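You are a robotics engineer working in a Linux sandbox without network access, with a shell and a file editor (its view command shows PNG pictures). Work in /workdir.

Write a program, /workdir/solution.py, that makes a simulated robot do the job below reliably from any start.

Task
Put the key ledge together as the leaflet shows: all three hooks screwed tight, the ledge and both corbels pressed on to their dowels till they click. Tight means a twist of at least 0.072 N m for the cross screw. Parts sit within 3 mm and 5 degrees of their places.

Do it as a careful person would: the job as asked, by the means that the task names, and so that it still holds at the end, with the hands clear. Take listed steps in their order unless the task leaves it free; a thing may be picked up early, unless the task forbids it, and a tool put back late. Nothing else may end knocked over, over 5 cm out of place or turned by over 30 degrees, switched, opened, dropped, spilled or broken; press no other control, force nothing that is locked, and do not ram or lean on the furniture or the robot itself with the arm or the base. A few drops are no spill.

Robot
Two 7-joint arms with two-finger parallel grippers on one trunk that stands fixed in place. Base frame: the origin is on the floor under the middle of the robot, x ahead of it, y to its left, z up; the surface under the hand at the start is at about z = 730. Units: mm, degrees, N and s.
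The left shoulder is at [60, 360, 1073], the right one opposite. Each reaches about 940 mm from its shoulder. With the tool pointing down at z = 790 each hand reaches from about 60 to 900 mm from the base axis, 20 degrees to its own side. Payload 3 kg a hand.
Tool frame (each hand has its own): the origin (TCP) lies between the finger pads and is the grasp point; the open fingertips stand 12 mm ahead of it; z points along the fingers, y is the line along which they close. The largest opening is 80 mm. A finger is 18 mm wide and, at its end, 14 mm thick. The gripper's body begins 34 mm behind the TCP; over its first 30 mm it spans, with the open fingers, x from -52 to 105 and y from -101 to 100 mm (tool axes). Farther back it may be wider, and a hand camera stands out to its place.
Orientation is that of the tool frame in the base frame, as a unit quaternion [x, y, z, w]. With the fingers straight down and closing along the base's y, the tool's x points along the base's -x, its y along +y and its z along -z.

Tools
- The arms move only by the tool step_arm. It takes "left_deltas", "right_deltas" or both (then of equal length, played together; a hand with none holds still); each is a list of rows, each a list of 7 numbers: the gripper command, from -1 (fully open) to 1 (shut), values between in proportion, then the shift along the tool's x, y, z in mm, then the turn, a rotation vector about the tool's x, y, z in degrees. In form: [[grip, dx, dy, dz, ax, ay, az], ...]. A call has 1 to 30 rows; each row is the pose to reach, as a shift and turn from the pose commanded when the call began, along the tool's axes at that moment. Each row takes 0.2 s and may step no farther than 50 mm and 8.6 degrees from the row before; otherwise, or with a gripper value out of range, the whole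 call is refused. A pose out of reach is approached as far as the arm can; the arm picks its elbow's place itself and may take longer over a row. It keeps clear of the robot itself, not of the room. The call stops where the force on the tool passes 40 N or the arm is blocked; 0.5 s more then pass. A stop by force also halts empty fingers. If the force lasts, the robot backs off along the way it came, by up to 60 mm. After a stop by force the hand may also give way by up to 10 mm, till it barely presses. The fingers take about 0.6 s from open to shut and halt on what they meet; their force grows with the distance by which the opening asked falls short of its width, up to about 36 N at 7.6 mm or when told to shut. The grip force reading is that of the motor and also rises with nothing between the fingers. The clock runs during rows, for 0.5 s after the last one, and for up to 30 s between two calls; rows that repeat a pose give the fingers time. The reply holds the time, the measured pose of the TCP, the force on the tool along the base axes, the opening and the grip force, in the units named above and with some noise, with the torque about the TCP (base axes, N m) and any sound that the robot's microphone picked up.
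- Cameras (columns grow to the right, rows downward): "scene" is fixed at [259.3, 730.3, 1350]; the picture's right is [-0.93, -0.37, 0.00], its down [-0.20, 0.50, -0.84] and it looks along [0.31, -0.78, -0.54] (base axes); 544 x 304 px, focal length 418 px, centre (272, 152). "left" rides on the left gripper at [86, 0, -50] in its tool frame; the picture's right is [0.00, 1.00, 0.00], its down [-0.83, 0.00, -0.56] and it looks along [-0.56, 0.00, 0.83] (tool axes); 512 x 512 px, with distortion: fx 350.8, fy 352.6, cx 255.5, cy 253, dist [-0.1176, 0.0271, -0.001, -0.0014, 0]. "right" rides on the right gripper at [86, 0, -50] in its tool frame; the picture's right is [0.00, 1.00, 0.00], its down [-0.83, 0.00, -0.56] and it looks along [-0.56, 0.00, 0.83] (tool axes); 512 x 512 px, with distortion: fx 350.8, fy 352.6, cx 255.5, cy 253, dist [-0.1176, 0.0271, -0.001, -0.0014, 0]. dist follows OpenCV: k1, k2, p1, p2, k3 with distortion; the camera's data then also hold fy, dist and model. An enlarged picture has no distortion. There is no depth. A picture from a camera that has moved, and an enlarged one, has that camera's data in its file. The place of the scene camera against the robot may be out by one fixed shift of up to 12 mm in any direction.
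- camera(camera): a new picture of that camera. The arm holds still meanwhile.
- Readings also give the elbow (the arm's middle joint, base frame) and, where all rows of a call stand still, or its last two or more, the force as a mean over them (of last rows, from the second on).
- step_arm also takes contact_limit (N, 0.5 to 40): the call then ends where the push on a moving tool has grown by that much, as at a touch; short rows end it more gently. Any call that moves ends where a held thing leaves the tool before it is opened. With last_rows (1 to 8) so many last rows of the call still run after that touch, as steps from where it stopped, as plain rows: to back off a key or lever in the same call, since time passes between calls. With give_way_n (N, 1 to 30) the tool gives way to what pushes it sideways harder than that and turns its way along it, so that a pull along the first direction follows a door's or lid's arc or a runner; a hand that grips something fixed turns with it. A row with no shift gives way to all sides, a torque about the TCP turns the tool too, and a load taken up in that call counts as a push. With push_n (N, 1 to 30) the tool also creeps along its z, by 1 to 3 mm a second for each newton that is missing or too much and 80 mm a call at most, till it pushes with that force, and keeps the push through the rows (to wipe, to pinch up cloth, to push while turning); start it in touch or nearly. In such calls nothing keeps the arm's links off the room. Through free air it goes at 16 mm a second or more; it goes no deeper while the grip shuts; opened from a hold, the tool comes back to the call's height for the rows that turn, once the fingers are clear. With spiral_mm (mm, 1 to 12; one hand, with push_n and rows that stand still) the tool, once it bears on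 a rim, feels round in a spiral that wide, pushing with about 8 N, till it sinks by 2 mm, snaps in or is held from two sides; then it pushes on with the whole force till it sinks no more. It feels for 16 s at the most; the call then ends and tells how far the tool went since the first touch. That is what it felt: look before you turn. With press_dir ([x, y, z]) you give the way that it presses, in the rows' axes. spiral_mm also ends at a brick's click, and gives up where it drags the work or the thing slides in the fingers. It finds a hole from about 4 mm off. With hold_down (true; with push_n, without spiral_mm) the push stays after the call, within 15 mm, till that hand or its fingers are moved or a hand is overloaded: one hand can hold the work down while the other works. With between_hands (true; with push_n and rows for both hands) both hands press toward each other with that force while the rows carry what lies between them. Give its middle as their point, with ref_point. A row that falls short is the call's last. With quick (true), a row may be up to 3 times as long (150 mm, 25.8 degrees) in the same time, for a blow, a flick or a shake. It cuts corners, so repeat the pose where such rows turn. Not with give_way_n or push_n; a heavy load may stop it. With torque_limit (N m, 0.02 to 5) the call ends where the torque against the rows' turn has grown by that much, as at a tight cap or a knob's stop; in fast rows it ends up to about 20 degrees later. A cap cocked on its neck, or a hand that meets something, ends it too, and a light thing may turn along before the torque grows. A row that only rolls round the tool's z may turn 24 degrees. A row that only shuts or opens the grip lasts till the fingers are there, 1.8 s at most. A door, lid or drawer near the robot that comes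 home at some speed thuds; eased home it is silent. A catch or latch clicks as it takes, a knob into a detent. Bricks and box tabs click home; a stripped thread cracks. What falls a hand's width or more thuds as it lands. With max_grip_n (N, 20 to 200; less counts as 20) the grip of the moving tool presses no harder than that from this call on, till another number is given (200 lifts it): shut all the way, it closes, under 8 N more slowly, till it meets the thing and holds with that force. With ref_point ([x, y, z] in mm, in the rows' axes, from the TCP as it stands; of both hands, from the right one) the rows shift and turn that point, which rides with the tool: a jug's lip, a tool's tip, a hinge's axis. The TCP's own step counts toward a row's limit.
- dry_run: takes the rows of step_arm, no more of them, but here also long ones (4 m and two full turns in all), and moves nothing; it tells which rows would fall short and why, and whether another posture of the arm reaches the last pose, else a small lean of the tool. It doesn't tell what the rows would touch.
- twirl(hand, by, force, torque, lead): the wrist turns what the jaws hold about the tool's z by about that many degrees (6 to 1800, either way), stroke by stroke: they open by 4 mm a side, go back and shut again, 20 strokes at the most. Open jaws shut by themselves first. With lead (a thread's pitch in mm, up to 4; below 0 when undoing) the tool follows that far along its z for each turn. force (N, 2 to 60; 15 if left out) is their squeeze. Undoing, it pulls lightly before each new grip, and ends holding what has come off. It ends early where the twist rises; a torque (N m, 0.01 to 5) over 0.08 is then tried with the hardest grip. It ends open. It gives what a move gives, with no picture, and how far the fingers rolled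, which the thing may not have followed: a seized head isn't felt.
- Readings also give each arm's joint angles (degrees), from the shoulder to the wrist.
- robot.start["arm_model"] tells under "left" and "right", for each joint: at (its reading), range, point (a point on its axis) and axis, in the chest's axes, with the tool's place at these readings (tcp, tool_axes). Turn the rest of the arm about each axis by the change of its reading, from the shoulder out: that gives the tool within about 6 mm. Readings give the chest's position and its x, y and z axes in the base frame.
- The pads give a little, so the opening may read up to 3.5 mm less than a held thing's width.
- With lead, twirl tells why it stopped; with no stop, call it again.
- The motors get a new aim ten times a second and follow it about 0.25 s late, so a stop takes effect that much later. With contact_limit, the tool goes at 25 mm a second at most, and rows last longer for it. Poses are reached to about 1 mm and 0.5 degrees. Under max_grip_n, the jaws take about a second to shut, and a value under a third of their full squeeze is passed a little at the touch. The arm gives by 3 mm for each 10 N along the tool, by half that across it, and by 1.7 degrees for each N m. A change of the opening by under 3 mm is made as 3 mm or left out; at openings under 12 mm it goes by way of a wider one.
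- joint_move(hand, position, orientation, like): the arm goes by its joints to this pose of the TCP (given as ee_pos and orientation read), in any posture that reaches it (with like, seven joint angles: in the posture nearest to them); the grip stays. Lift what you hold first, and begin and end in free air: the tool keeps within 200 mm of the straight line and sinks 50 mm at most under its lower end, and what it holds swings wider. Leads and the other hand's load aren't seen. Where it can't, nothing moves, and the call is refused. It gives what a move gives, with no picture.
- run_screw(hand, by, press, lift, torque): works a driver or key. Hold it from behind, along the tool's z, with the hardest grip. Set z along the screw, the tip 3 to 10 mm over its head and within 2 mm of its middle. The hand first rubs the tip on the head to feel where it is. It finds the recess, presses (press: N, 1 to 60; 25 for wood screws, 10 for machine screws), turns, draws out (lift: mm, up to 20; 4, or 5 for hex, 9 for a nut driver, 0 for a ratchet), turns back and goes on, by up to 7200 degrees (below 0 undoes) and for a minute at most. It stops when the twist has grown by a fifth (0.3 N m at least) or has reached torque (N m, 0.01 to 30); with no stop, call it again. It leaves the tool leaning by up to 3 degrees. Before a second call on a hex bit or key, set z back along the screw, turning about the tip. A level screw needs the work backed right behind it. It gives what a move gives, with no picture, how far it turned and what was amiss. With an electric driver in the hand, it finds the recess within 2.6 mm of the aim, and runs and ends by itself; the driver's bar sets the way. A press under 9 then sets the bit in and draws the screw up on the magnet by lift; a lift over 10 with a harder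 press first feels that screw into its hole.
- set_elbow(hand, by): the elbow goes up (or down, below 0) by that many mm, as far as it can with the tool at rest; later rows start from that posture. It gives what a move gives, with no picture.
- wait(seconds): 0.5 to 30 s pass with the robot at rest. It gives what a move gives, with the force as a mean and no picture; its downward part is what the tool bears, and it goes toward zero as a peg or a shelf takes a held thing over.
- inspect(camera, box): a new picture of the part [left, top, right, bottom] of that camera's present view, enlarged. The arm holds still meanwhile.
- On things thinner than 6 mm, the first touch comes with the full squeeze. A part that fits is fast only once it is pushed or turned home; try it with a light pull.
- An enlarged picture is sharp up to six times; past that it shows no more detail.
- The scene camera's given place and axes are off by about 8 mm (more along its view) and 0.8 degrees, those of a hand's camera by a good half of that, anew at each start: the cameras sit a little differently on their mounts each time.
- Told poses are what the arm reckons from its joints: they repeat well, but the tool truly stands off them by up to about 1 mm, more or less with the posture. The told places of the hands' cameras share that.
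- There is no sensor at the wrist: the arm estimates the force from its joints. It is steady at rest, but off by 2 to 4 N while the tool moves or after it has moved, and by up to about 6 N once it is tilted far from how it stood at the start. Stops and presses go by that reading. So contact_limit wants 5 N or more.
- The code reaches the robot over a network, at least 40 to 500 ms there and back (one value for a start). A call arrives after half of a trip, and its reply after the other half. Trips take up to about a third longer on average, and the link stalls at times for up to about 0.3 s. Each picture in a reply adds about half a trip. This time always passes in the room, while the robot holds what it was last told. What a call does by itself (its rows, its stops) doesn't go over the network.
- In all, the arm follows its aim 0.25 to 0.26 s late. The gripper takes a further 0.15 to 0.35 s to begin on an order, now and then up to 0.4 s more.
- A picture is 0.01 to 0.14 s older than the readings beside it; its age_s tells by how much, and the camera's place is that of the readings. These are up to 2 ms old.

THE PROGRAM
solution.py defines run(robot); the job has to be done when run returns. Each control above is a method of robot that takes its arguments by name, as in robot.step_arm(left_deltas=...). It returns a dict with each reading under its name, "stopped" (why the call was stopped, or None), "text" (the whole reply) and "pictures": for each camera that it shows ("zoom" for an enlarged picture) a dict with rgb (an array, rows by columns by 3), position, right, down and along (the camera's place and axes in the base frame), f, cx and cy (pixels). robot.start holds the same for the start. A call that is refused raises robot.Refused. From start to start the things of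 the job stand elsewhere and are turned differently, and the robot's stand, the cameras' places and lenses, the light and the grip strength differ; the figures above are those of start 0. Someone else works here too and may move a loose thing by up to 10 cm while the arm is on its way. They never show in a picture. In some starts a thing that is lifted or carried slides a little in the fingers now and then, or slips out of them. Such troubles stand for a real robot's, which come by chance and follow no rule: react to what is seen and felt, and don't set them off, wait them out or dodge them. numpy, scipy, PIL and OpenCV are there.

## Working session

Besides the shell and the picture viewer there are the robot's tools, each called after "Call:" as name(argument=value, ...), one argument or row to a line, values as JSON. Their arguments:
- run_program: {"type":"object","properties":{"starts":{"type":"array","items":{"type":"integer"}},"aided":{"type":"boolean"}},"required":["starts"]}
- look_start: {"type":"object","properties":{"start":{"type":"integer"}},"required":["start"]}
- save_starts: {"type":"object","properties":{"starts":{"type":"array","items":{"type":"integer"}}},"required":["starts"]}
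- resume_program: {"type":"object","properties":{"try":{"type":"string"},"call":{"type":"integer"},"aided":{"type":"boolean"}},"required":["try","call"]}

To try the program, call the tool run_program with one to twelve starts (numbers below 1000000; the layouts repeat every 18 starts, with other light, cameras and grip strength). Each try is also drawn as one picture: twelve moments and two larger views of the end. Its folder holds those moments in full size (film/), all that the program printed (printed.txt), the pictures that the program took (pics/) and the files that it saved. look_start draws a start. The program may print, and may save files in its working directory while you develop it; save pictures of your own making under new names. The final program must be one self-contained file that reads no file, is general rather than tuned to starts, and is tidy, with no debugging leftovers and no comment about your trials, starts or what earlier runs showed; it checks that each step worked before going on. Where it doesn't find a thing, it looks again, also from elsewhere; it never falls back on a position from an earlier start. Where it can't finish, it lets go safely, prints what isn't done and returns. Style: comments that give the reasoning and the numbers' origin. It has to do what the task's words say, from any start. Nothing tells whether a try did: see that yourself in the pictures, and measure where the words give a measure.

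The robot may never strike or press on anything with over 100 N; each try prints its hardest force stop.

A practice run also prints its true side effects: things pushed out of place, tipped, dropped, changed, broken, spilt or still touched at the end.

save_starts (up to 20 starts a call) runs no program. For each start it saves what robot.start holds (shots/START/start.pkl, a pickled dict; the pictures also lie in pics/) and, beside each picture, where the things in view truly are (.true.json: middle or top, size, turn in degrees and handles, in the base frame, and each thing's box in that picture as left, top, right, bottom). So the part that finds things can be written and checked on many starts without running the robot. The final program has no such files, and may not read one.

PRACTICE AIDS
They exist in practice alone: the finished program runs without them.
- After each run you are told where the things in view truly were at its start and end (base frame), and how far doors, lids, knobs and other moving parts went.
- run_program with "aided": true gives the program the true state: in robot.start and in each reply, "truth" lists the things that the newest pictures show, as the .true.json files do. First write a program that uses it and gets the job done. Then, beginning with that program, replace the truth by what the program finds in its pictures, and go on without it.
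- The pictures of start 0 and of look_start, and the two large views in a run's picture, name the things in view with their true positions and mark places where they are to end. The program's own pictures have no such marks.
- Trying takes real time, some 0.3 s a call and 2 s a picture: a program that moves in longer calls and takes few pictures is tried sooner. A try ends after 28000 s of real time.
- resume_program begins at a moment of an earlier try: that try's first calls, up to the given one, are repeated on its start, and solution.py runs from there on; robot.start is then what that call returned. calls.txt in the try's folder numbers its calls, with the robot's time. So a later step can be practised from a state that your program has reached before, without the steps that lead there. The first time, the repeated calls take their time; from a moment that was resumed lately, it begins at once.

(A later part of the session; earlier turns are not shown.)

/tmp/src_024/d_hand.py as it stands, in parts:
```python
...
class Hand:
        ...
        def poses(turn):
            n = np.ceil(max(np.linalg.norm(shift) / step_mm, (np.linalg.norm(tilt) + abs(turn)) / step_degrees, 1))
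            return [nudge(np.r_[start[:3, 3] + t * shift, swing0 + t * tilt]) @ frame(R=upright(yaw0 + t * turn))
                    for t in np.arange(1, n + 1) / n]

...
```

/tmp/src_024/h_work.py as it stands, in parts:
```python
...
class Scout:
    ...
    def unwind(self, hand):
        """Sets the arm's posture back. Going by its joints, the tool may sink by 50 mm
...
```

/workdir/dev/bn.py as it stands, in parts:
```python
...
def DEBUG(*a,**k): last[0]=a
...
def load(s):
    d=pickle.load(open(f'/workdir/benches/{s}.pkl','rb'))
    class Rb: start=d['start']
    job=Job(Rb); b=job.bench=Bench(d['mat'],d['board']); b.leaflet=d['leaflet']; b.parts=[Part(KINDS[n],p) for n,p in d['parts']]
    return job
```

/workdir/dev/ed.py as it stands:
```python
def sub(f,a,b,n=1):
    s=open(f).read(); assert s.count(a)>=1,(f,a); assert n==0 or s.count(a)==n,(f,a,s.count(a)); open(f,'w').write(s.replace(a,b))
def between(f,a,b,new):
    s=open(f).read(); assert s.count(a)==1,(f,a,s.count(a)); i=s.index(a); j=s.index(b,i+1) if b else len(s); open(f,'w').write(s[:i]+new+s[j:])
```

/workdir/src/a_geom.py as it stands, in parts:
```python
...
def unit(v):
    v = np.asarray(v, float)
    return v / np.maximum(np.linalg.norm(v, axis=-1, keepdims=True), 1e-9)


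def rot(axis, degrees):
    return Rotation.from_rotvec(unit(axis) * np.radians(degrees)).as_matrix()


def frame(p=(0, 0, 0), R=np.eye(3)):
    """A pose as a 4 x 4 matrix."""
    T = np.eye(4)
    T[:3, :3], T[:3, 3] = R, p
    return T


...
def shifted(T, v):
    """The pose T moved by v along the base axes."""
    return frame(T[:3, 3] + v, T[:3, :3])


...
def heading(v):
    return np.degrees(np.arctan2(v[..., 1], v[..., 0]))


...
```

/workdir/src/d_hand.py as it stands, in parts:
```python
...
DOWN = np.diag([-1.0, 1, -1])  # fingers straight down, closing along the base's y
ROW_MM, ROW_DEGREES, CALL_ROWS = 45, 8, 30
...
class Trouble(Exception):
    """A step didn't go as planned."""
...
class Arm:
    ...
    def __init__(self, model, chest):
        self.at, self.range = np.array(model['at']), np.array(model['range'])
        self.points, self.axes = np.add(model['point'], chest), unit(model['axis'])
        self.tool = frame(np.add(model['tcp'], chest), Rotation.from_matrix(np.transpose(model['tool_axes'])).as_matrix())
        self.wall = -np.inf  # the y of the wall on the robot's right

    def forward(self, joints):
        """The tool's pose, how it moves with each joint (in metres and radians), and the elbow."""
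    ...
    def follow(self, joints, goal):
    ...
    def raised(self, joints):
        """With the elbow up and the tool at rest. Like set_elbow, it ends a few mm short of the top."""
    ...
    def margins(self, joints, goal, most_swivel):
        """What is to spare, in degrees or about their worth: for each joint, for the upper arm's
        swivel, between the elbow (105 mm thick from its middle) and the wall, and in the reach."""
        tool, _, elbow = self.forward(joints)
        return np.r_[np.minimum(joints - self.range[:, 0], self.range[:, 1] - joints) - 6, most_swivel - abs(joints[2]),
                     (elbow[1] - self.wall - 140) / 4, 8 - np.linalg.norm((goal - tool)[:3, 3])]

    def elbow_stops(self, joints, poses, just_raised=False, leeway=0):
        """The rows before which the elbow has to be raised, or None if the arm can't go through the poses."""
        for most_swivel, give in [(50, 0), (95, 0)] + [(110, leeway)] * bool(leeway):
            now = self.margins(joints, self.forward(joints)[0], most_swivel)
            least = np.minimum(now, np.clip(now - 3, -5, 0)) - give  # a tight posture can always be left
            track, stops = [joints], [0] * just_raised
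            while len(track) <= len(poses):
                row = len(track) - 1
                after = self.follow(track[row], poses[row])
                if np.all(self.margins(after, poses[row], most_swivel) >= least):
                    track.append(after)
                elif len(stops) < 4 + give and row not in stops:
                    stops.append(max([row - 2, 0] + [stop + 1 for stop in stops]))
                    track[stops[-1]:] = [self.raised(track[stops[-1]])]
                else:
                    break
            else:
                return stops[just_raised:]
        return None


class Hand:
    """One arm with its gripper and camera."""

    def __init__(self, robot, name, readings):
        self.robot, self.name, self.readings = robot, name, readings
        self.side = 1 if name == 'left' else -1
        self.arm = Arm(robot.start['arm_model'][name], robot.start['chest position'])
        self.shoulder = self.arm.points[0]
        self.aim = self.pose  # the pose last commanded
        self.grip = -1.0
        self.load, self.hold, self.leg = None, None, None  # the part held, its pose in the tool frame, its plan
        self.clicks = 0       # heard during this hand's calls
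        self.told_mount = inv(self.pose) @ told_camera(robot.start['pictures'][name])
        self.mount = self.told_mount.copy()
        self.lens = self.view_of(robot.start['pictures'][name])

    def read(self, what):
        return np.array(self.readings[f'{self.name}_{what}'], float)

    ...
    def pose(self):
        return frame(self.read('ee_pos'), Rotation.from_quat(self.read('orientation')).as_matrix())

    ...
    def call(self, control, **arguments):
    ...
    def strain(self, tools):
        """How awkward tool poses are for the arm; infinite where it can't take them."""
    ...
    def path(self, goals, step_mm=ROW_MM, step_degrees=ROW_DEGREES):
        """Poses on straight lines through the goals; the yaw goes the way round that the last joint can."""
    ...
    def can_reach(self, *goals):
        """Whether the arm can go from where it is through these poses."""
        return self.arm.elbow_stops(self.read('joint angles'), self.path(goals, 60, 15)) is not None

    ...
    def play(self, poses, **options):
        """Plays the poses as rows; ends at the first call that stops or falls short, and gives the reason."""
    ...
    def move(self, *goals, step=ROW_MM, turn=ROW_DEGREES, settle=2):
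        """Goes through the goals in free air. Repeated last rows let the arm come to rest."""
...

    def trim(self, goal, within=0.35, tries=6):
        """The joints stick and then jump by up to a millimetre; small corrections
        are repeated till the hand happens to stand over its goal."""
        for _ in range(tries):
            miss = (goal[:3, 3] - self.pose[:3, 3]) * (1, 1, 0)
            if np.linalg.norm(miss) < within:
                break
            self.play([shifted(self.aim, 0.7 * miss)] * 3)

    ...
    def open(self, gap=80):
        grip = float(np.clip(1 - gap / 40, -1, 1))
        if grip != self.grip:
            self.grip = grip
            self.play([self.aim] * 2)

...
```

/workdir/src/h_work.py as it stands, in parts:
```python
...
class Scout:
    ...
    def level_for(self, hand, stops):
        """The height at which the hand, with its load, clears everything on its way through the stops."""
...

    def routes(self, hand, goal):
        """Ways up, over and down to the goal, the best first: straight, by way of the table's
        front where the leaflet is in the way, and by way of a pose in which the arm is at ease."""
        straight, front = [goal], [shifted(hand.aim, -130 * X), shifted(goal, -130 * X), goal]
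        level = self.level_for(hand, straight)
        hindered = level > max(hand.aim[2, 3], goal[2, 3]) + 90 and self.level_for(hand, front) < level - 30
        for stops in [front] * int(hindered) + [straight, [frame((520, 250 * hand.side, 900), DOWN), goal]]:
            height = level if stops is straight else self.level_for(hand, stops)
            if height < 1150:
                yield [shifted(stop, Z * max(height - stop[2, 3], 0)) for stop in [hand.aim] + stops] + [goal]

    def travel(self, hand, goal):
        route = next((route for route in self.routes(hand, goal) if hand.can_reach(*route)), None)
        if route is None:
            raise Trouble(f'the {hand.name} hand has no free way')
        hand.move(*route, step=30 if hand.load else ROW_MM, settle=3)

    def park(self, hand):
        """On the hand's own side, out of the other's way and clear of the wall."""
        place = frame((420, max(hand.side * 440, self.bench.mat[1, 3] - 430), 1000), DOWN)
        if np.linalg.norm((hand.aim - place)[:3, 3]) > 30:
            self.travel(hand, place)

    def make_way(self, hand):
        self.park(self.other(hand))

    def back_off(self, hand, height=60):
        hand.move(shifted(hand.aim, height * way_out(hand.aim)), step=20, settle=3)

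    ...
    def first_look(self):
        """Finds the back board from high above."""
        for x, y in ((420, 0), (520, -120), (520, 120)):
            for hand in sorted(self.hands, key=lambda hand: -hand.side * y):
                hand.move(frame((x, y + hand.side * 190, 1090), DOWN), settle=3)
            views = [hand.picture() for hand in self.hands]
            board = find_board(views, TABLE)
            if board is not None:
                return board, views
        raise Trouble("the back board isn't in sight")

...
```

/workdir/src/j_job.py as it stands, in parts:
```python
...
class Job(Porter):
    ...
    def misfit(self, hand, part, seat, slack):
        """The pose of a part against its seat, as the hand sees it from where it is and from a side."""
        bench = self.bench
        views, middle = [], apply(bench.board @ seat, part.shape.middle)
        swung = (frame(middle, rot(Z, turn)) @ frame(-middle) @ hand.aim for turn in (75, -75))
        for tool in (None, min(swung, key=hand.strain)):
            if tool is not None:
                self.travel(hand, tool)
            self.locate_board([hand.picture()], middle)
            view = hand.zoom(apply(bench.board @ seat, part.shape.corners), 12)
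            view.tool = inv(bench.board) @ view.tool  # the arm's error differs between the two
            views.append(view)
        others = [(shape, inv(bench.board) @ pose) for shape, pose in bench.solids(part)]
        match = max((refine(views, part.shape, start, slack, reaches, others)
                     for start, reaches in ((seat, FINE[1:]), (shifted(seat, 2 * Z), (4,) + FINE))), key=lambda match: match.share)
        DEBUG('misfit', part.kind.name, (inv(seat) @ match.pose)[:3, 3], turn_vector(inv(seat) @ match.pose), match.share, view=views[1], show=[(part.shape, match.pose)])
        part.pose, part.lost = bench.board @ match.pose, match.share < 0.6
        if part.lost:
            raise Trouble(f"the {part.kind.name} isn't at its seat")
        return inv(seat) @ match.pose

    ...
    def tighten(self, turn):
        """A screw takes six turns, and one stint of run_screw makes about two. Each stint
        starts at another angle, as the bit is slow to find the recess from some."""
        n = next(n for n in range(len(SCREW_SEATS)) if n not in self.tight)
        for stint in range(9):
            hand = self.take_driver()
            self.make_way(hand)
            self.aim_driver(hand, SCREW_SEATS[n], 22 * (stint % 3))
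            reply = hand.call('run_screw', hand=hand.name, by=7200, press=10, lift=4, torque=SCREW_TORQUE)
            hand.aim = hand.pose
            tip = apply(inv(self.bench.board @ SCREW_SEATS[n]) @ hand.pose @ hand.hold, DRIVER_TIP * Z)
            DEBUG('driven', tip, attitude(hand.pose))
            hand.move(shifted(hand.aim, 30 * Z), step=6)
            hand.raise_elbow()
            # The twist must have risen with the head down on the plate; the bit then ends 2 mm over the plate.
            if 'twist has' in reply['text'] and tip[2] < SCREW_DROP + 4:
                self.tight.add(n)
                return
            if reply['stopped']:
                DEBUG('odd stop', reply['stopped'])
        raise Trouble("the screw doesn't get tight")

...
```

```bash
cd /workdir; cp -r src /tmp/src_026; cat > /tmp/e1.py <<'EOF'
exec(open('dev/ed.py').read())
# ---- arm
sub('src/d_hand.py','''        self.wall = -np.inf  # the y of the wall on the robot's right
''','''        self.range[3, 0] = 27  # with its offset elbow the arm is straight at this reading
        self.wall = -530       # the y of the wall on the robot's right; near, till it is known
''')
sub('src/d_hand.py',"self.at, self.range = np.array(model['at']), np.array(model['range'])","self.at, self.range = np.array(model['at']), np.array(model['range'], float)")
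between('src/d_hand.py','''    def elbow_stops(self''','''class Hand:''','''    def elbow_stops(self, joints, poses, just_raised=False, leeway=0):
        """The rows before which the elbow has to be raised, or None if the arm can't go through the poses.
        Near the top the elbow can't be brought back from a side, so it may have to be raised at the outset."""
        for (most_swivel, give), at_once in product([(50, 0), (95, 0)] + [(110, leeway)] * bool(leeway), (0, 1)):
            now = self.margins(joints, self.forward(joints)[0], most_swivel)
            least = np.minimum(now, np.clip(now - 3, -5, 0)) - give  # a tight posture can always be left
            track, stops = [self.raised(joints) if at_once else joints], [0] * (at_once or just_raised)
            while len(track) <= len(poses):
                row = len(track) - 1
                after = self.follow(track[row], poses[row])
                if np.all(self.margins(after, poses[row], most_swivel) >= least):
                    track.append(after)
                elif len(stops) < 4 + give and row not in stops:
                    stops.append(max([row - 2, 0] + [stop + 1 for stop in stops]))
                    track[stops[-1]:] = [self.raised(track[stops[-1]])]
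                else:
                    break
            else:
                return stops[just_raised:]
        return None


''')
sub('src/d_hand.py','''    def trim(self, goal''','''    def unwind(self, goal):
        """Goes by the joints to an upright pose, in the posture that has the elbow on top."""
        turn = heading(goal[:3, 3] - self.shoulder)
        like = self.arm.follow(np.array([turn, 0, 0, 125, 0, 55, -self.side * turn]), goal)
        self.call('joint_move', hand=self.name, position=goal[:3, 3].tolist(),
                  orientation=Rotation.from_matrix(goal[:3, :3]).as_quat().tolist(), like=like.tolist())
        self.aim = self.pose

    def trim(self, goal''')
# ---- travel
between('src/h_work.py','''    def routes(self, hand, goal):''','''    def park(self, hand):''','''    def routes(self, hand, goal):
        """Ways up, over and down to the goal that the arm can go, the best first: straight, by way of
        the table's front where the leaflet is in the way, and by way of a pose in which the arm is at ease."""
        straight, front = [goal], [shifted(hand.aim, -130 * X), shifted(goal, -130 * X), goal]
        level = self.level_for(hand, straight)
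        hindered = level > max(hand.aim[2, 3], goal[2, 3]) + 90 and self.level_for(hand, front) < level - 30
        for stops in [front] * int(hindered) + [straight, [hand.ease, goal]]:
            height = level if stops is straight else self.level_for(hand, stops)
            route = [shifted(stop, Z * max(height - stop[2, 3], 0)) for stop in [hand.aim] + stops] + [goal]
            if height < 1150 and hand.can_reach(*route):
                yield route

    def travel(self, hand, goal):
        route = next(self.routes(hand, goal), None)
        if route is None and np.linalg.norm((hand.aim - hand.ease)[:3, 3]) > 5:
            # By its joints the arm goes a wide way, so the hand first rises, and draws in as a stretched arm must.
            DEBUG('UNWIND', hand.name, hand.read('joint angles'), hand.aim[:3, 3], goal[:3, 3])
            high = shifted(hand.aim, Z * max(hand.ease[2, 3] - hand.aim[2, 3], 0) + 40 * unit(hand.ease - hand.aim)[:3, 3])
            hand.play(hand.path([high], 30))
            if hand.pose[2, 3] > hand.ease[2, 3] - 40:
                self.make_way(hand)
                hand.unwind(hand.ease)
                route = next(self.routes(hand, goal), None)
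        if route is None:
            raise Trouble(f'the {hand.name} hand has no free way')
        hand.move(*route, step=30 if hand.load else ROW_MM, settle=3)

''')
sub('src/h_work.py',"40 * unit(hand.ease - hand.aim)[:3, 3])","40 * unit((hand.ease - hand.aim)[:3, 3]))")
sub('src/h_work.py','''                self.make_way(hand)
                hand.unwind''','''                hand.unwind''')
sub('src/d_hand.py','''        self.aim = self.pose  # the pose last commanded
''','''        self.ease = frame((540, 250 * self.side, 950), DOWN)  # where the arm is at ease
        self.aim = self.pose  # the pose last commanded
''')
sub('src/h_work.py','frame((420, max(','frame((450, max(')
sub('src/h_work.py','for x, y in ((420, 0), (520, -120), (520, 120)):','for x, y in ((470, 0), (540, -120), (540, 120)):')
# ---- second view
sub('src/j_job.py','''        swung = (frame(middle, rot(Z, turn)) @ frame(-middle) @ hand.aim for turn in (75, -75))
        for tool in (None, min(swung, key=hand.strain)):
            if tool is not None:
                self.travel(hand, tool)
''','''        swung = [(frame(middle, rot(Z, turn)) @ frame(-middle) @ hand.aim, turn) for turn in (75, -75, 50, -50, 25, -25)]
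        swung = [tool for tool, turn in sorted(swung, key=lambda pair: hand.strain(pair[0]) - abs(pair[1]) / 15)]
        for tool in [None, *islice((tool for tool in swung if next(self.routes(hand, tool), None)), 1)]:
            if tool is not None:
                self.travel(hand, tool)
''')
sub('src/j_job.py','view=views[1], show','view=views[-1], show')
EOF
python3 /tmp/e1.py; python3 - <<'EOF'
exec(open('/workdir/dev/bn.py').read())
job=load(1)
for h in job.hands:
    for s in (1,-1):
        turn = heading(h.ease[:3, 3] - h.shoulder); q=np.array([turn, 0, 0, 125, 0, 55, s*turn]); r=h.arm.follow(q,h.ease); print(h.name,s,q,r,h.arm.forward(r)[0][:3,3],h.arm.forward(r)[2])
EOF
```

```text
left 1 [-12.9   0.    0.  125.    0.   55.  -12.9] [ -0.6   0.8  13.5 137.4  -0.3  41.8  13.1] [540.  250.2 949.9] [ 144.8  341.8 1387.9]
left -1 [-12.9   0.    0.  125.    0.   55.   12.9] [ -0.1   0.8  13.  137.4  -0.3  41.9  13.1] [540. 250. 950.] [ 144.8  341.7 1387.9]
right 1 [ 12.9   0.    0.  125.    0.   55.   12.9] [ 12.9   0.8  -0.  137.4  -0.   41.8  12.9] [ 539.9 -250.   949.9] [ 144.6 -340.5 1388. ]
right -1 [ 12.9   0.    0.  125.    0.   55.  -12.9] [ 12.8   0.8   0.1 137.4  -0.   41.8  12.9] [ 540. -250.  950.] [ 144.5 -340.5 1388. ]
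```

```bash
cd /workdir; ls; wc -l src/*.py; ls dev; ls runs | tail -30
```

```text
benches
dev
pics
runs
shots
solution.py
src
start0
   228 src/a_geom.py
   196 src/b_models.py
   148 src/c_view.py
   319 src/d_hand.py
   109 src/e_bench.py
   204 src/f_find.py
   114 src/g_plan.py
   240 src/h_work.py
   151 src/i_carry.py
   454 src/j_job.py
  2163 total
a1.py
a10.py
a11.py
a2.py
a3.py
a4.py
a5.py
a6.py
a7.py
a8.py
a9.py
base.py
bn.py
dist.py
dv.py
e1.py
e2.py
e3.py
e4.py
e5.py
e6.py
e7.py
e8.py
ecommon.py
ed.py
f1.py
f2.py
f3.py
f4.py
fake.py
fk.sh
ik.py
j1.py
k1.py
k2.py
k3.py
k4.py
k5.py
k6.py
k7.py
k8.py
l2.py
lg.sh
lst.py
m.png
m2.png
m3.png
mL.png
mR.png
mc.py
mk.sh
mon.sh
mon.txt
mont.py
mount005_start0L.npy
mount005_start0R.npy
mount005_start4L.npy
mount005_start4R.npy
mountL.npy
mountR.npy
o1.txt
o2.txt
old_geom.py
p1.py
p2.py
rb.py
rec.py
rs.py
t1.py
t2.py
t3.py
t4.py
t5.py
t7.py
tj.py
tp.py
vis0.py
w1.py
x1.py
x2.py
x3.py
023_start3
023_start5
023_start6
023_start8
023_start9
024_start18
024_start22
024_start23
024_start24
024_start25
024_start26
024_start28
024_start30
024_start31
024_start32
024_start34
024_start35
025_start0
026_start19
026_start20
026_start21
026_start22
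026_start23
026_start24
026_start25
026_start26
026_start27
026_start29
026_start32
026_start33
```

```bash
cd /workdir; cat src/a_geom.py src/b_models.py
```

```text
from collections import namedtuple
from contextlib import suppress
from functools import cache, cached_property, partial, reduce
from itertools import islice, product

import cv2
import numpy as np
from scipy.spatial import ConvexHull
from scipy.spatial.transform import Rotation


# ------------------------------------------------------------------ geometry

X, Y, Z = np.eye(3)


def unit(v):
    v = np.asarray(v, float)
    return v / np.maximum(np.linalg.norm(v, axis=-1, keepdims=True), 1e-9)


def rot(axis, degrees):
    return Rotation.from_rotvec(unit(axis) * np.radians(degrees)).as_matrix()


def frame(p=(0, 0, 0), R=np.eye(3)):
    """A pose as a 4 x 4 matrix."""
    T = np.eye(4)
    T[:3, :3], T[:3, 3] = R, p
    return T


def nudge(v):
    """A pose from a shift (mm) and a rotation vector (degrees)."""
    return frame(v[:3], cv2.Rodrigues(np.radians(np.array(v[3:6], float)))[0])


def inv(T):
    return frame(-T[:3, :3].T @ T[:3, 3], T[:3, :3].T)


def apply(T, points):
    return np.asarray(points, float) @ T[:3, :3].T + T[:3, 3]


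def apply_each(poses, points):
    return points @ poses[:, :3, :3].transpose(0, 2, 1) + poses[:, None, :3, 3]


def shifted(T, v):
    """The pose T moved by v along the base axes."""
    return frame(T[:3, 3] + v, T[:3, :3])


def turn_vector(R):
    return Rotation.from_matrix(R[:3, :3]).as_rotvec(degrees=True)


def turn_between(A, B):
    return np.linalg.norm(turn_vector(A[:3, :3].T @ B[:3, :3]))


def angle(a, b):
    return np.degrees(np.arccos(np.clip(unit(a) @ unit(b), -1, 1)))


def swing(a, b):
    """The shortest turn that takes direction a to direction b."""
    axis = np.cross(a, b)
    return rot(axis if np.linalg.norm(axis) > 1e-6 else Y, angle(a, b))


def heading(v):
    return np.degrees(np.arctan2(v[..., 1], v[..., 0]))


def wrap(degrees):
    return (degrees + 180) % 360 - 180


def box_corners(x, y, z):
    return np.array([(a, b, c) for a in x for b in y for c in z], float)


def disc(radius):
    return cv2.getStructuringElement(cv2.MORPH_ELLIPSE, (2 * radius + 1,) * 2)


class Shape:
    """A solid made of convex pieces, with the lines that a camera sees of it."""

    def __init__(self, spacing=2.0):
        self.spacing = spacing
        self.pieces, self.planes = [], []
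        self.rods = np.zeros((0, 5))  # of turned faces: a point of the axis, radius, slope
        self.points, self.tangents = np.zeros((0, 3)), np.zeros((0, 3))
        # Between two faces that blend into each other a line shows only as
        # outline; their normals tell when. Zero normals: it always shows.
        self.normals = np.zeros((0, 2, 3))

    def piece(self, corners):
        self.pieces.append(np.array(corners, float))
        self.planes.append(np.unique(ConvexHull(corners).equations.round(5), axis=0))

    def add(self, points, tangents, normals=np.zeros((2, 3))):
        self.points = np.vstack([self.points, points])
        self.tangents = np.vstack([self.tangents, np.broadcast_to(tangents, points.shape)])
        self.normals = np.vstack([self.normals, np.broadcast_to(normals, (len(points), 2, 3))])

    def along(self, a, b):
        n = max(1, int(round(np.linalg.norm(b - a) / self.spacing)))
        return a + np.outer((np.arange(n) + 0.5) / n, b - a)

    def line(self, a, b, normals=np.zeros((2, 3))):
        a, b = np.array(a, float), np.array(b, float)
        self.add(self.along(a, b), unit(b - a), normals)

    def loop(self, corners):
        for a, b in zip(corners, np.roll(corners, -1, axis=0)):
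            self.line(a, b)

    def rectangle(self, x, y, z):
        self.loop(np.array([(x[0], y[0], z), (x[1], y[0], z), (x[1], y[1], z), (x[0], y[1], z)]))

    def circle(self, centre, radius, slopes=None):
        """A circle about z; with the slopes of the faces that meet there, only as outline."""
        a = np.linspace(0, 2 * np.pi, max(10, int(2 * np.pi * radius / self.spacing)), endpoint=False)
        out = np.c_[np.cos(a), np.sin(a), 0 * a]
        normals = np.zeros((2, 3)) if slopes is None else np.stack([out - k * Z for k in slopes], axis=1)
        self.add(centre + radius * out, np.cross(Z, out), normals)

    def prism(self, profile, half_width, blended=()):
        """The lines of an (x, z) profile drawn out along y."""
        ring = np.array([(x, 0, z) for x, z in profile], float)
        side = half_width * Y
        self.loop(ring + side)
        self.loop(ring - side)
        normals = unit(np.cross(np.roll(ring, -1, axis=0) - ring, Y))
        for i, p in enumerate(ring):
            self.line(p - side, p + side, normals[[i - 1, i]] * (i in blended))

    def slab(self, profile, half_width):
        self.piece([(x, y, z) for x, z in profile for y in (-half_width, half_width)])

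    def block(self, x, y, z):
        self.piece(box_corners(x, y, z))
        for level in z:
            self.rectangle(x, y, level)
        for a in x:
            for b in y:
                self.line((a, b, z[0]), (a, b, z[1]))

    def rod(self, foot, profile, sharp=()):
        """A turned piece along z, from (height, radius) pairs; it has visible rings at those in sharp."""
        a = np.arange(12) * np.pi / 6
        rings = [np.c_[r * np.cos(a), r * np.sin(a), 0 * a + z] + foot for z, r in profile]
        slopes = [1e3] + [(r1 - r0) / (z1 - z0) for (z0, r0), (z1, r1) in zip(profile, profile[1:])] + [-1e3]
        first = 0
        for i, (z, radius) in enumerate(profile):
            self.circle(foot + z * Z, radius, None if i in sharp else slopes[i:i + 2])
            if i:
                ends = self.along(np.array(profile[i - 1], float), np.array(profile[i], float))
                self.rods = np.vstack([self.rods, np.c_[foot + np.outer(ends[:, 0], Z), ends[:, 1],
                                                        [slopes[i]] * len(ends)]])
            if slopes[i + 1] > slopes[i] or i == len(profile) - 1:  # a convex stretch ends here
                self.piece(np.vstack(rings[first:i + 1]))
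                first = i

    def hides(self, eye, points):
        """Which of the points lie behind this solid, seen from eye."""
        hidden = np.zeros(len(points), bool)
        way = eye - points
        for planes in self.planes:
            # The faces are drawn in by 0.15 mm so that a line doesn't hide itself.
            height = points @ planes[:, :3].T + planes[:, 3] + 0.15
            slope = way @ planes[:, :3].T
            slope[np.abs(slope) < 1e-9] = 1e-9
            cut = -height / slope
            enter = np.where(slope < 0, cut, 0).max(axis=1, initial=0)
            leave = np.where(slope > 0, cut, 1).min(axis=1, initial=1)
            hidden |= enter < leave
        return hidden

    def lines(self, eye):
        """Points and directions of the lines that can be seen from eye."""
        facing = np.einsum('nkj,nj->nk', self.normals, eye - self.points)
        shows = facing[:, 0] * facing[:, 1] <= 0
        points, tangents = [self.points[shows]], [self.tangents[shows]]
        # A turned face shows its outline where the line of sight grazes it.
        way, radius, slope = eye - self.rods[:, :3], self.rods[:, 3:4], self.rods[:, 4:]
        toward = unit(way * (1, 1, 0))
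        cosine = (radius + slope * way[:, 2:]) / np.maximum(np.hypot(way[:, :1], way[:, 1:2]), 1e-9)
        grazed = np.abs(cosine[:, 0]) < 1
        for side in (1, -1):
            out = cosine * toward + side * np.sqrt(np.maximum(1 - cosine ** 2, 0)) * np.cross(Z, toward)
            points.append((self.rods[:, :3] + radius * out)[grazed])
            tangents.append(unit(Z + slope * out)[grazed])
        points, tangents = np.vstack(points), np.vstack(tangents)
        seen = ~self.hides(eye, points)
        return points[seen], tangents[seen]

    def distance(self, points):
        """How far points are from the solid (short of the truth near its corners)."""
        return np.min([(points @ p[:, :3].T + p[:, 3]).max(axis=1) for p in self.planes], axis=0)

    @cached_property
    def corners(self):
        return np.vstack(self.pieces)

    @cached_property
    def middle(self):
        return (self.corners.min(axis=0) + self.corners.max(axis=0)) / 2

    @cached_property
    def size(self):
        return np.ptp(self.corners, axis=0).max()

    @cached_property
    def skin(self):
        """Points all over its faces, about one spacing apart."""
        points = [self.corners]
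        for corners in self.pieces:
            for a, b, c in corners[ConvexHull(corners).simplices]:
                points += [self.along(a + t * (b - a), a + t * (c - a))
                           for t in np.linspace(0, 1, 2 + int(np.linalg.norm([b - a, c - a]) / self.spacing))]
        points = np.vstack(points)
        _, first = np.unique(np.floor(points / self.spacing), axis=0, return_index=True)
        return np.unique(np.vstack([self.corners, points[first]]), axis=0)


# --------------------------------------------------------------------- models
# All sizes are in mm and were measured on enlarged pictures of the kit.
# A part's frame has its origin under its middle, and the axes that the back
# board has once the part is mounted: x toward the ledge, z up.

MAT_HEIGHT = 8          # the blue work board stands that much above the table
MAT_SIZE = (310, 680)
STRIP_HOLES = [(-120, y, 0) for y in (-30, -75, -120)]
BOARD_TOP = 19
POCKET_DEPTH = 3
POCKETS = [(-24, y) for y in (95, 0, -95)]
HOOK_PLATE = 4
HOOK_HOLE, HOOK_END, HOOK_SIDE = 13, 24, 9  # from the hook's middle
SCREW_SHANK, SCREW_LENGTH = 18, 22
SCREW_DROP = 13         # a screw falls that far into its hook's hole before its thread bites
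SCREW_HOLES = [(x + HOOK_HOLE, y, BOARD_TOP - POCKET_DEPTH + HOOK_PLATE - SCREW_DROP) for x, y in POCKETS]
DOWELS = [(x, side * y) for side in (1, -1) for x, y in ((-4, 172), (28, 172), (52, 120))]
DOWEL_HEIGHT = 12.5
CORBEL_SEATS = [(13, 172), (13, -172)]
LEDGE_SEAT = (52, 0)
LEDGE_HEIGHT = 68
DRIVER_BUTT, DRIVER_BALANCE, DRIVER_TIP = -104, -38, 100.3  # along its z, from the handle's front
FINGERTIP = 12
SIDE_WALL = 600         # from the mat's middle
TABLE = 730             # about, as the task tells


def make_board():
    shape = Shape(4)
    shape.piece(box_corners((-60, 60), (-200, 200), (0, BOARD_TOP - POCKET_DEPTH)))
    between = [((-49, 1), y) for y in ((-200, -105), (-85, -10), (10, 85), (105, 200))]
    for x, y in between + [(x, (-200, 200)) for x in ((-60, -49), (1, 60))]:
        shape.piece(box_corners(x, y, (0, BOARD_TOP)))
    shape.rectangle((-60, 60), (-200, 200), BOARD_TOP)
    for x, y in POCKETS:
        shape.rectangle((x - 24.6, x + 24.6), (y - 9.55, y + 9.55), BOARD_TOP - 0.6)  # below its chamfer
        for radius in (2.95, 4.7):  # the threaded brass insert
            shape.circle((x + HOOK_HOLE, y, BOARD_TOP - POCKET_DEPTH), radius)
    for x, y in DOWELS:
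        shape.rod(np.array([x, y, BOARD_TOP]), [(0, 3.95), (DOWEL_HEIGHT - 1.5, 3.95), (DOWEL_HEIGHT, 2.4)])
    return shape


def make_hook(with_plate=True):
    outer = [(-15.6, 3.8), (-21.4, 11.4), (-23.5, 23.5), (-20.1, 34.6), (-10.4, 40.6), (-2.6, 39.6), (-1.1, 38.6)]
    inner = [(-10, 3.8), (-17, 13.5), (-18.7, 23), (-16, 31.7), (-9.6, 35.8), (-3.3, 34.9), (-1.5, 35.5)]
    tip = [(-0.6, 37)]
    shape = Shape(2)
    if with_plate:
        shape.block((-HOOK_END, HOOK_END), (-HOOK_SIDE, HOOK_SIDE), (0, HOOK_PLATE - 0.2))  # its edges are bevelled
        shape.circle((HOOK_HOLE, 0, HOOK_PLATE - 0.2), 3)
    shape.prism(outer + tip + inner[::-1], 6.95, blended=range(1, 14))
    for i in range(len(outer) - 1):
        shape.slab(outer[i:i + 2] + inner[i:i + 2] + tip * (i == 5), 6.95)
    return shape


def make_corbel():
    ogee = [(20, 54), (18, 46), (11, 37), (1, 32), (-13, 30), (-23, 26), (-30, 19)]
    shape = Shape(2.5)
    shape.prism([(-30, 0), (30, 0), (30, 54)] + ogee, 10, blended=range(4, 9))
    shape.slab([(-30, 0), (1, 0)] + ogee[3:], 10)
    for (x1, z1), (x0, z0) in zip(ogee[:3], ogee[1:4]):
        shape.slab([(x0, 0), (30, 0), (30, z1), (x1, z1), (x0, z0)], 10)
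    return shape


def make_screw():
    shape = Shape(1.2)
    shape.rod(np.zeros(3), [(0, 1.8), (1, 2.5), (SCREW_SHANK, 2.5)])
    shape.rod(np.zeros(3), [(SCREW_SHANK, 4.47), (20.8, 4.47), (SCREW_LENGTH, 3.55)], sharp=(0, 1))
    shape.circle((0, 0, SCREW_LENGTH), 2.87)  # the mouth of the recess
    return shape


def make_ledge():
    nose = [(8 * np.cos(a), LEDGE_HEIGHT - 8 + 8 * np.sin(a)) for a in np.radians(range(0, 181, 45))]
    shape = Shape(4)
    shape.prism([(-8, 0), (8, 0)] + nose, 210, blended=range(2, 7))
    shape.slab([(-8, 0), (8, 0)] + nose, 210)
    return shape


def make_driver():
    shape = Shape(3)
    shape.rod(np.zeros(3), [(DRIVER_BUTT, 5), (-102.4, 10.5), (-99, 15.2), (-94, 16.6), (-87.5, 16.45), (-52, 16.2),
                            (-40, 15.35), (-24.5, 12.35), (-17, 12.7), (-7, 13.3), (-3, 10.75), (-1, 8)],
              sharp=(4, 7))  # where orange meets black
    shape.rod(np.zeros(3), [(-1, 2.83), (85, 2.83), (96.5, 2.8), (DRIVER_TIP, 0.6)], sharp=(1,))
    return shape


def make_leaflet():
    """The leaflet on its stand; origin under the middle of its lower edge."""
    shape = Shape(6)
    shape.slab([(0, 0), (153, 265), (193, 0)], 210)
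    shape.loop(np.array([(0, -210, 0), (0, 210, 0), (153, 210, 265), (153, -210, 265)]))
    return shape


def make_mat():
    """The blue work board with its strip and chocks; origin on its top, under the back board."""
    shape = Shape(5)
    shape.block((-160, 150), (-340, 340), (-MAT_HEIGHT, 0))
    shape.block((-135, -105), (-140, -10), (0, 9))
    for floor in STRIP_HOLES:
        shape.circle(floor + 9 * Z, 2.7)
    for side in (1, -1):
        shape.block((-12, 2), (-290 + 16 * side, -290 + 24 * side), (0, 14))
        for y in (-150, 150):
            shape.block((120 + 9.5 * side, 120 + 17.5 * side), (y - 15, y + 15), (0, 14))
    return shape


def make_walls():
    """The walls behind the table and on its right, in the mat's frame."""
    shape = Shape()
    shape.piece(box_corners((385, 480), (-700, 600), (-MAT_HEIGHT, 1500)))
    shape.piece(box_corners((-500, 385), (-700, -SIDE_WALL), (-MAT_HEIGHT, 1500)))
    return shape


def make_finger(side):
    """A finger at an opening of zero, in the tool frame, with the outline of its black pad."""
    shape = Shape(5)
    shape.piece(box_corners((-8.7, 8.7), (0, 14 * side), (-6.4, FINGERTIP)))
    shape.piece(np.vstack([box_corners((-10.5, 10.5), (a * side, b * side), [z])
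                           for a, b, z in ((8.3, 15, -6.4), (13, 26.5, -22), (13, 26.5, -34))]))
    return shape


def make_pad(side):
    """The edges of a black finger pad that its hand's camera sees, at an opening of zero."""
    shape = Shape(1)
    for a, b in (((8.7, 9.1, -5.4), (7.8, 9.55, 7.25)), ((7.7, 8.05, -6.4), (-7.7, 8.05, -6.4)),
                 ((-8.7, 1.5, -6.4), (-8.7, 7, -6.4)), ((7.8, 2.5, 9.25), (7.8, 11, 9.25))):
        shape.line(np.multiply(a, (1, side, 1)), np.multiply(b, (1, side, 1)))
    return shape


def make_palm():
    """The gripper's body, the box on its back, its camera and the wrist, in the tool frame."""
    shape = Shape(13)
    shape.piece(np.vstack([box_corners((-21, 21), (-101, 101), [-34]),
                           box_corners((-31, 31), (-104, 104), (-85, -105))]))
    shape.piece(box_corners((-53, -28), (-17, 17), (-46, -86)))
    shape.slab([(96, -47), (110, -68), (88, -87), (30, -103), (30, -90), (73, -62)], 16)
    shape.piece(box_corners((-45, 45), (-100, 100), (-105, -150)))
    shape.piece(box_corners((-50, 50), (-50, 50), (-150, -285)))
    return shape


BOARD, HOOK, CORBEL, SCREW = make_board(), make_hook(), make_corbel(), make_screw()
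LEDGE, DRIVER, MAT, LEAFLET = make_ledge(), make_driver(), make_mat(), make_leaflet()
CURL, WALLS, PALM = make_hook(with_plate=False), make_walls(), make_palm()
FINGERS = {side: make_finger(side) for side in (1, -1)}
PADS = {side: make_pad(side) for side in (1, -1)}


def fingers_at(tool, gap):
    return [(FINGERS[side], tool @ frame(side * gap / 2 * Y)) for side in (1, -1)]


# A pinch is a point of a part, the line along which the fingers close there, the
# part's width, and how much less it is liked than the best one.
Pinch = namedtuple('Pinch', 'point axis width cost')
# Rests are the directions (in the part's frame) that can point down when it lies still,
# the first as it is mounted. A turned part looks the same after any turn about its z.
Kind = namedtuple('Kind', 'name shape turned rests pinches')

HOOKS = Kind('hook', HOOK, False, ((0, 0, -1), (0, 1, 0.06), (0, -1, 0.06), (-1, 0, 0.02), (0.8, 0, 0.6)), (
    Pinch((-16, 0, 15.5), (0, 1, 0), 14, 0), Pinch((-19, 0, 24), (0, 1, 0), 14, 0.5),
    Pinch((-13, 0, 34), (0, 1, 0), 14, 1.5), *(Pinch((-9, y, 20.3), (0, 0, 1), 41, 1) for y in (-3, 3)),
    *(Pinch((0, y, 2), (1, 0, 0), 48, 1) for y in (-2, 2))))
CORBELS = Kind('corbel', CORBEL, False,
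               ((0, 0, -1), (0, 1, 0), (0, -1, 0), (1, 0, 0), (-0.546, 0, 0.838), (-1, 0, 0)), (
    Pinch((2, 0, 23), (0, 1, 0), 20, 0), Pinch((-14, 0, 18), (0, 1, 0), 20, 2), Pinch((18, 0, 30), (0, 1, 0), 20, 2),
    *(Pinch((0, y, 12), (1, 0, 0), 60, 1) for y in (-5, 5)),
    *(Pinch((x, y, top / 2), (0, 0, 1), top, 2) for x, top in ((-7, 32.5), (25, 54)) for y in (-5, 5))))
SCREWS = Kind('screw', SCREW, True, ((0, 0, -1), (1, 0, -0.116), (0, 0, 1)), (Pinch((0, 0, 19.4), (0, 1, 0), 9, 0),))
LEDGES = Kind('ledge', LEDGE, False, ((0, 0, -1), (1, 0, 0)), (
    *(Pinch((0, y, 52), (1, 0, 0), 16, (y / 25) ** 2) for y in range(-75, 76, 15)),))
DRIVERS = Kind('screwdriver', DRIVER, True, ((1, 0, 0.06),), (Pinch((0, 0, DRIVER_BALANCE), (0, 1, 0), 31, 0),))


def resting(rest, yaw):
    return rot(Z, yaw) @ swing(np.array(rest, float), -Z)


def spun(pose, y):
    """The pose turned about its own z till its y is as near to that direction as can be."""
    z = pose[:3, 2]
    x = unit(np.cross(y, z))
    return frame(pose[:3, 3], np.array([x, np.cross(z, x), z]).T)
```

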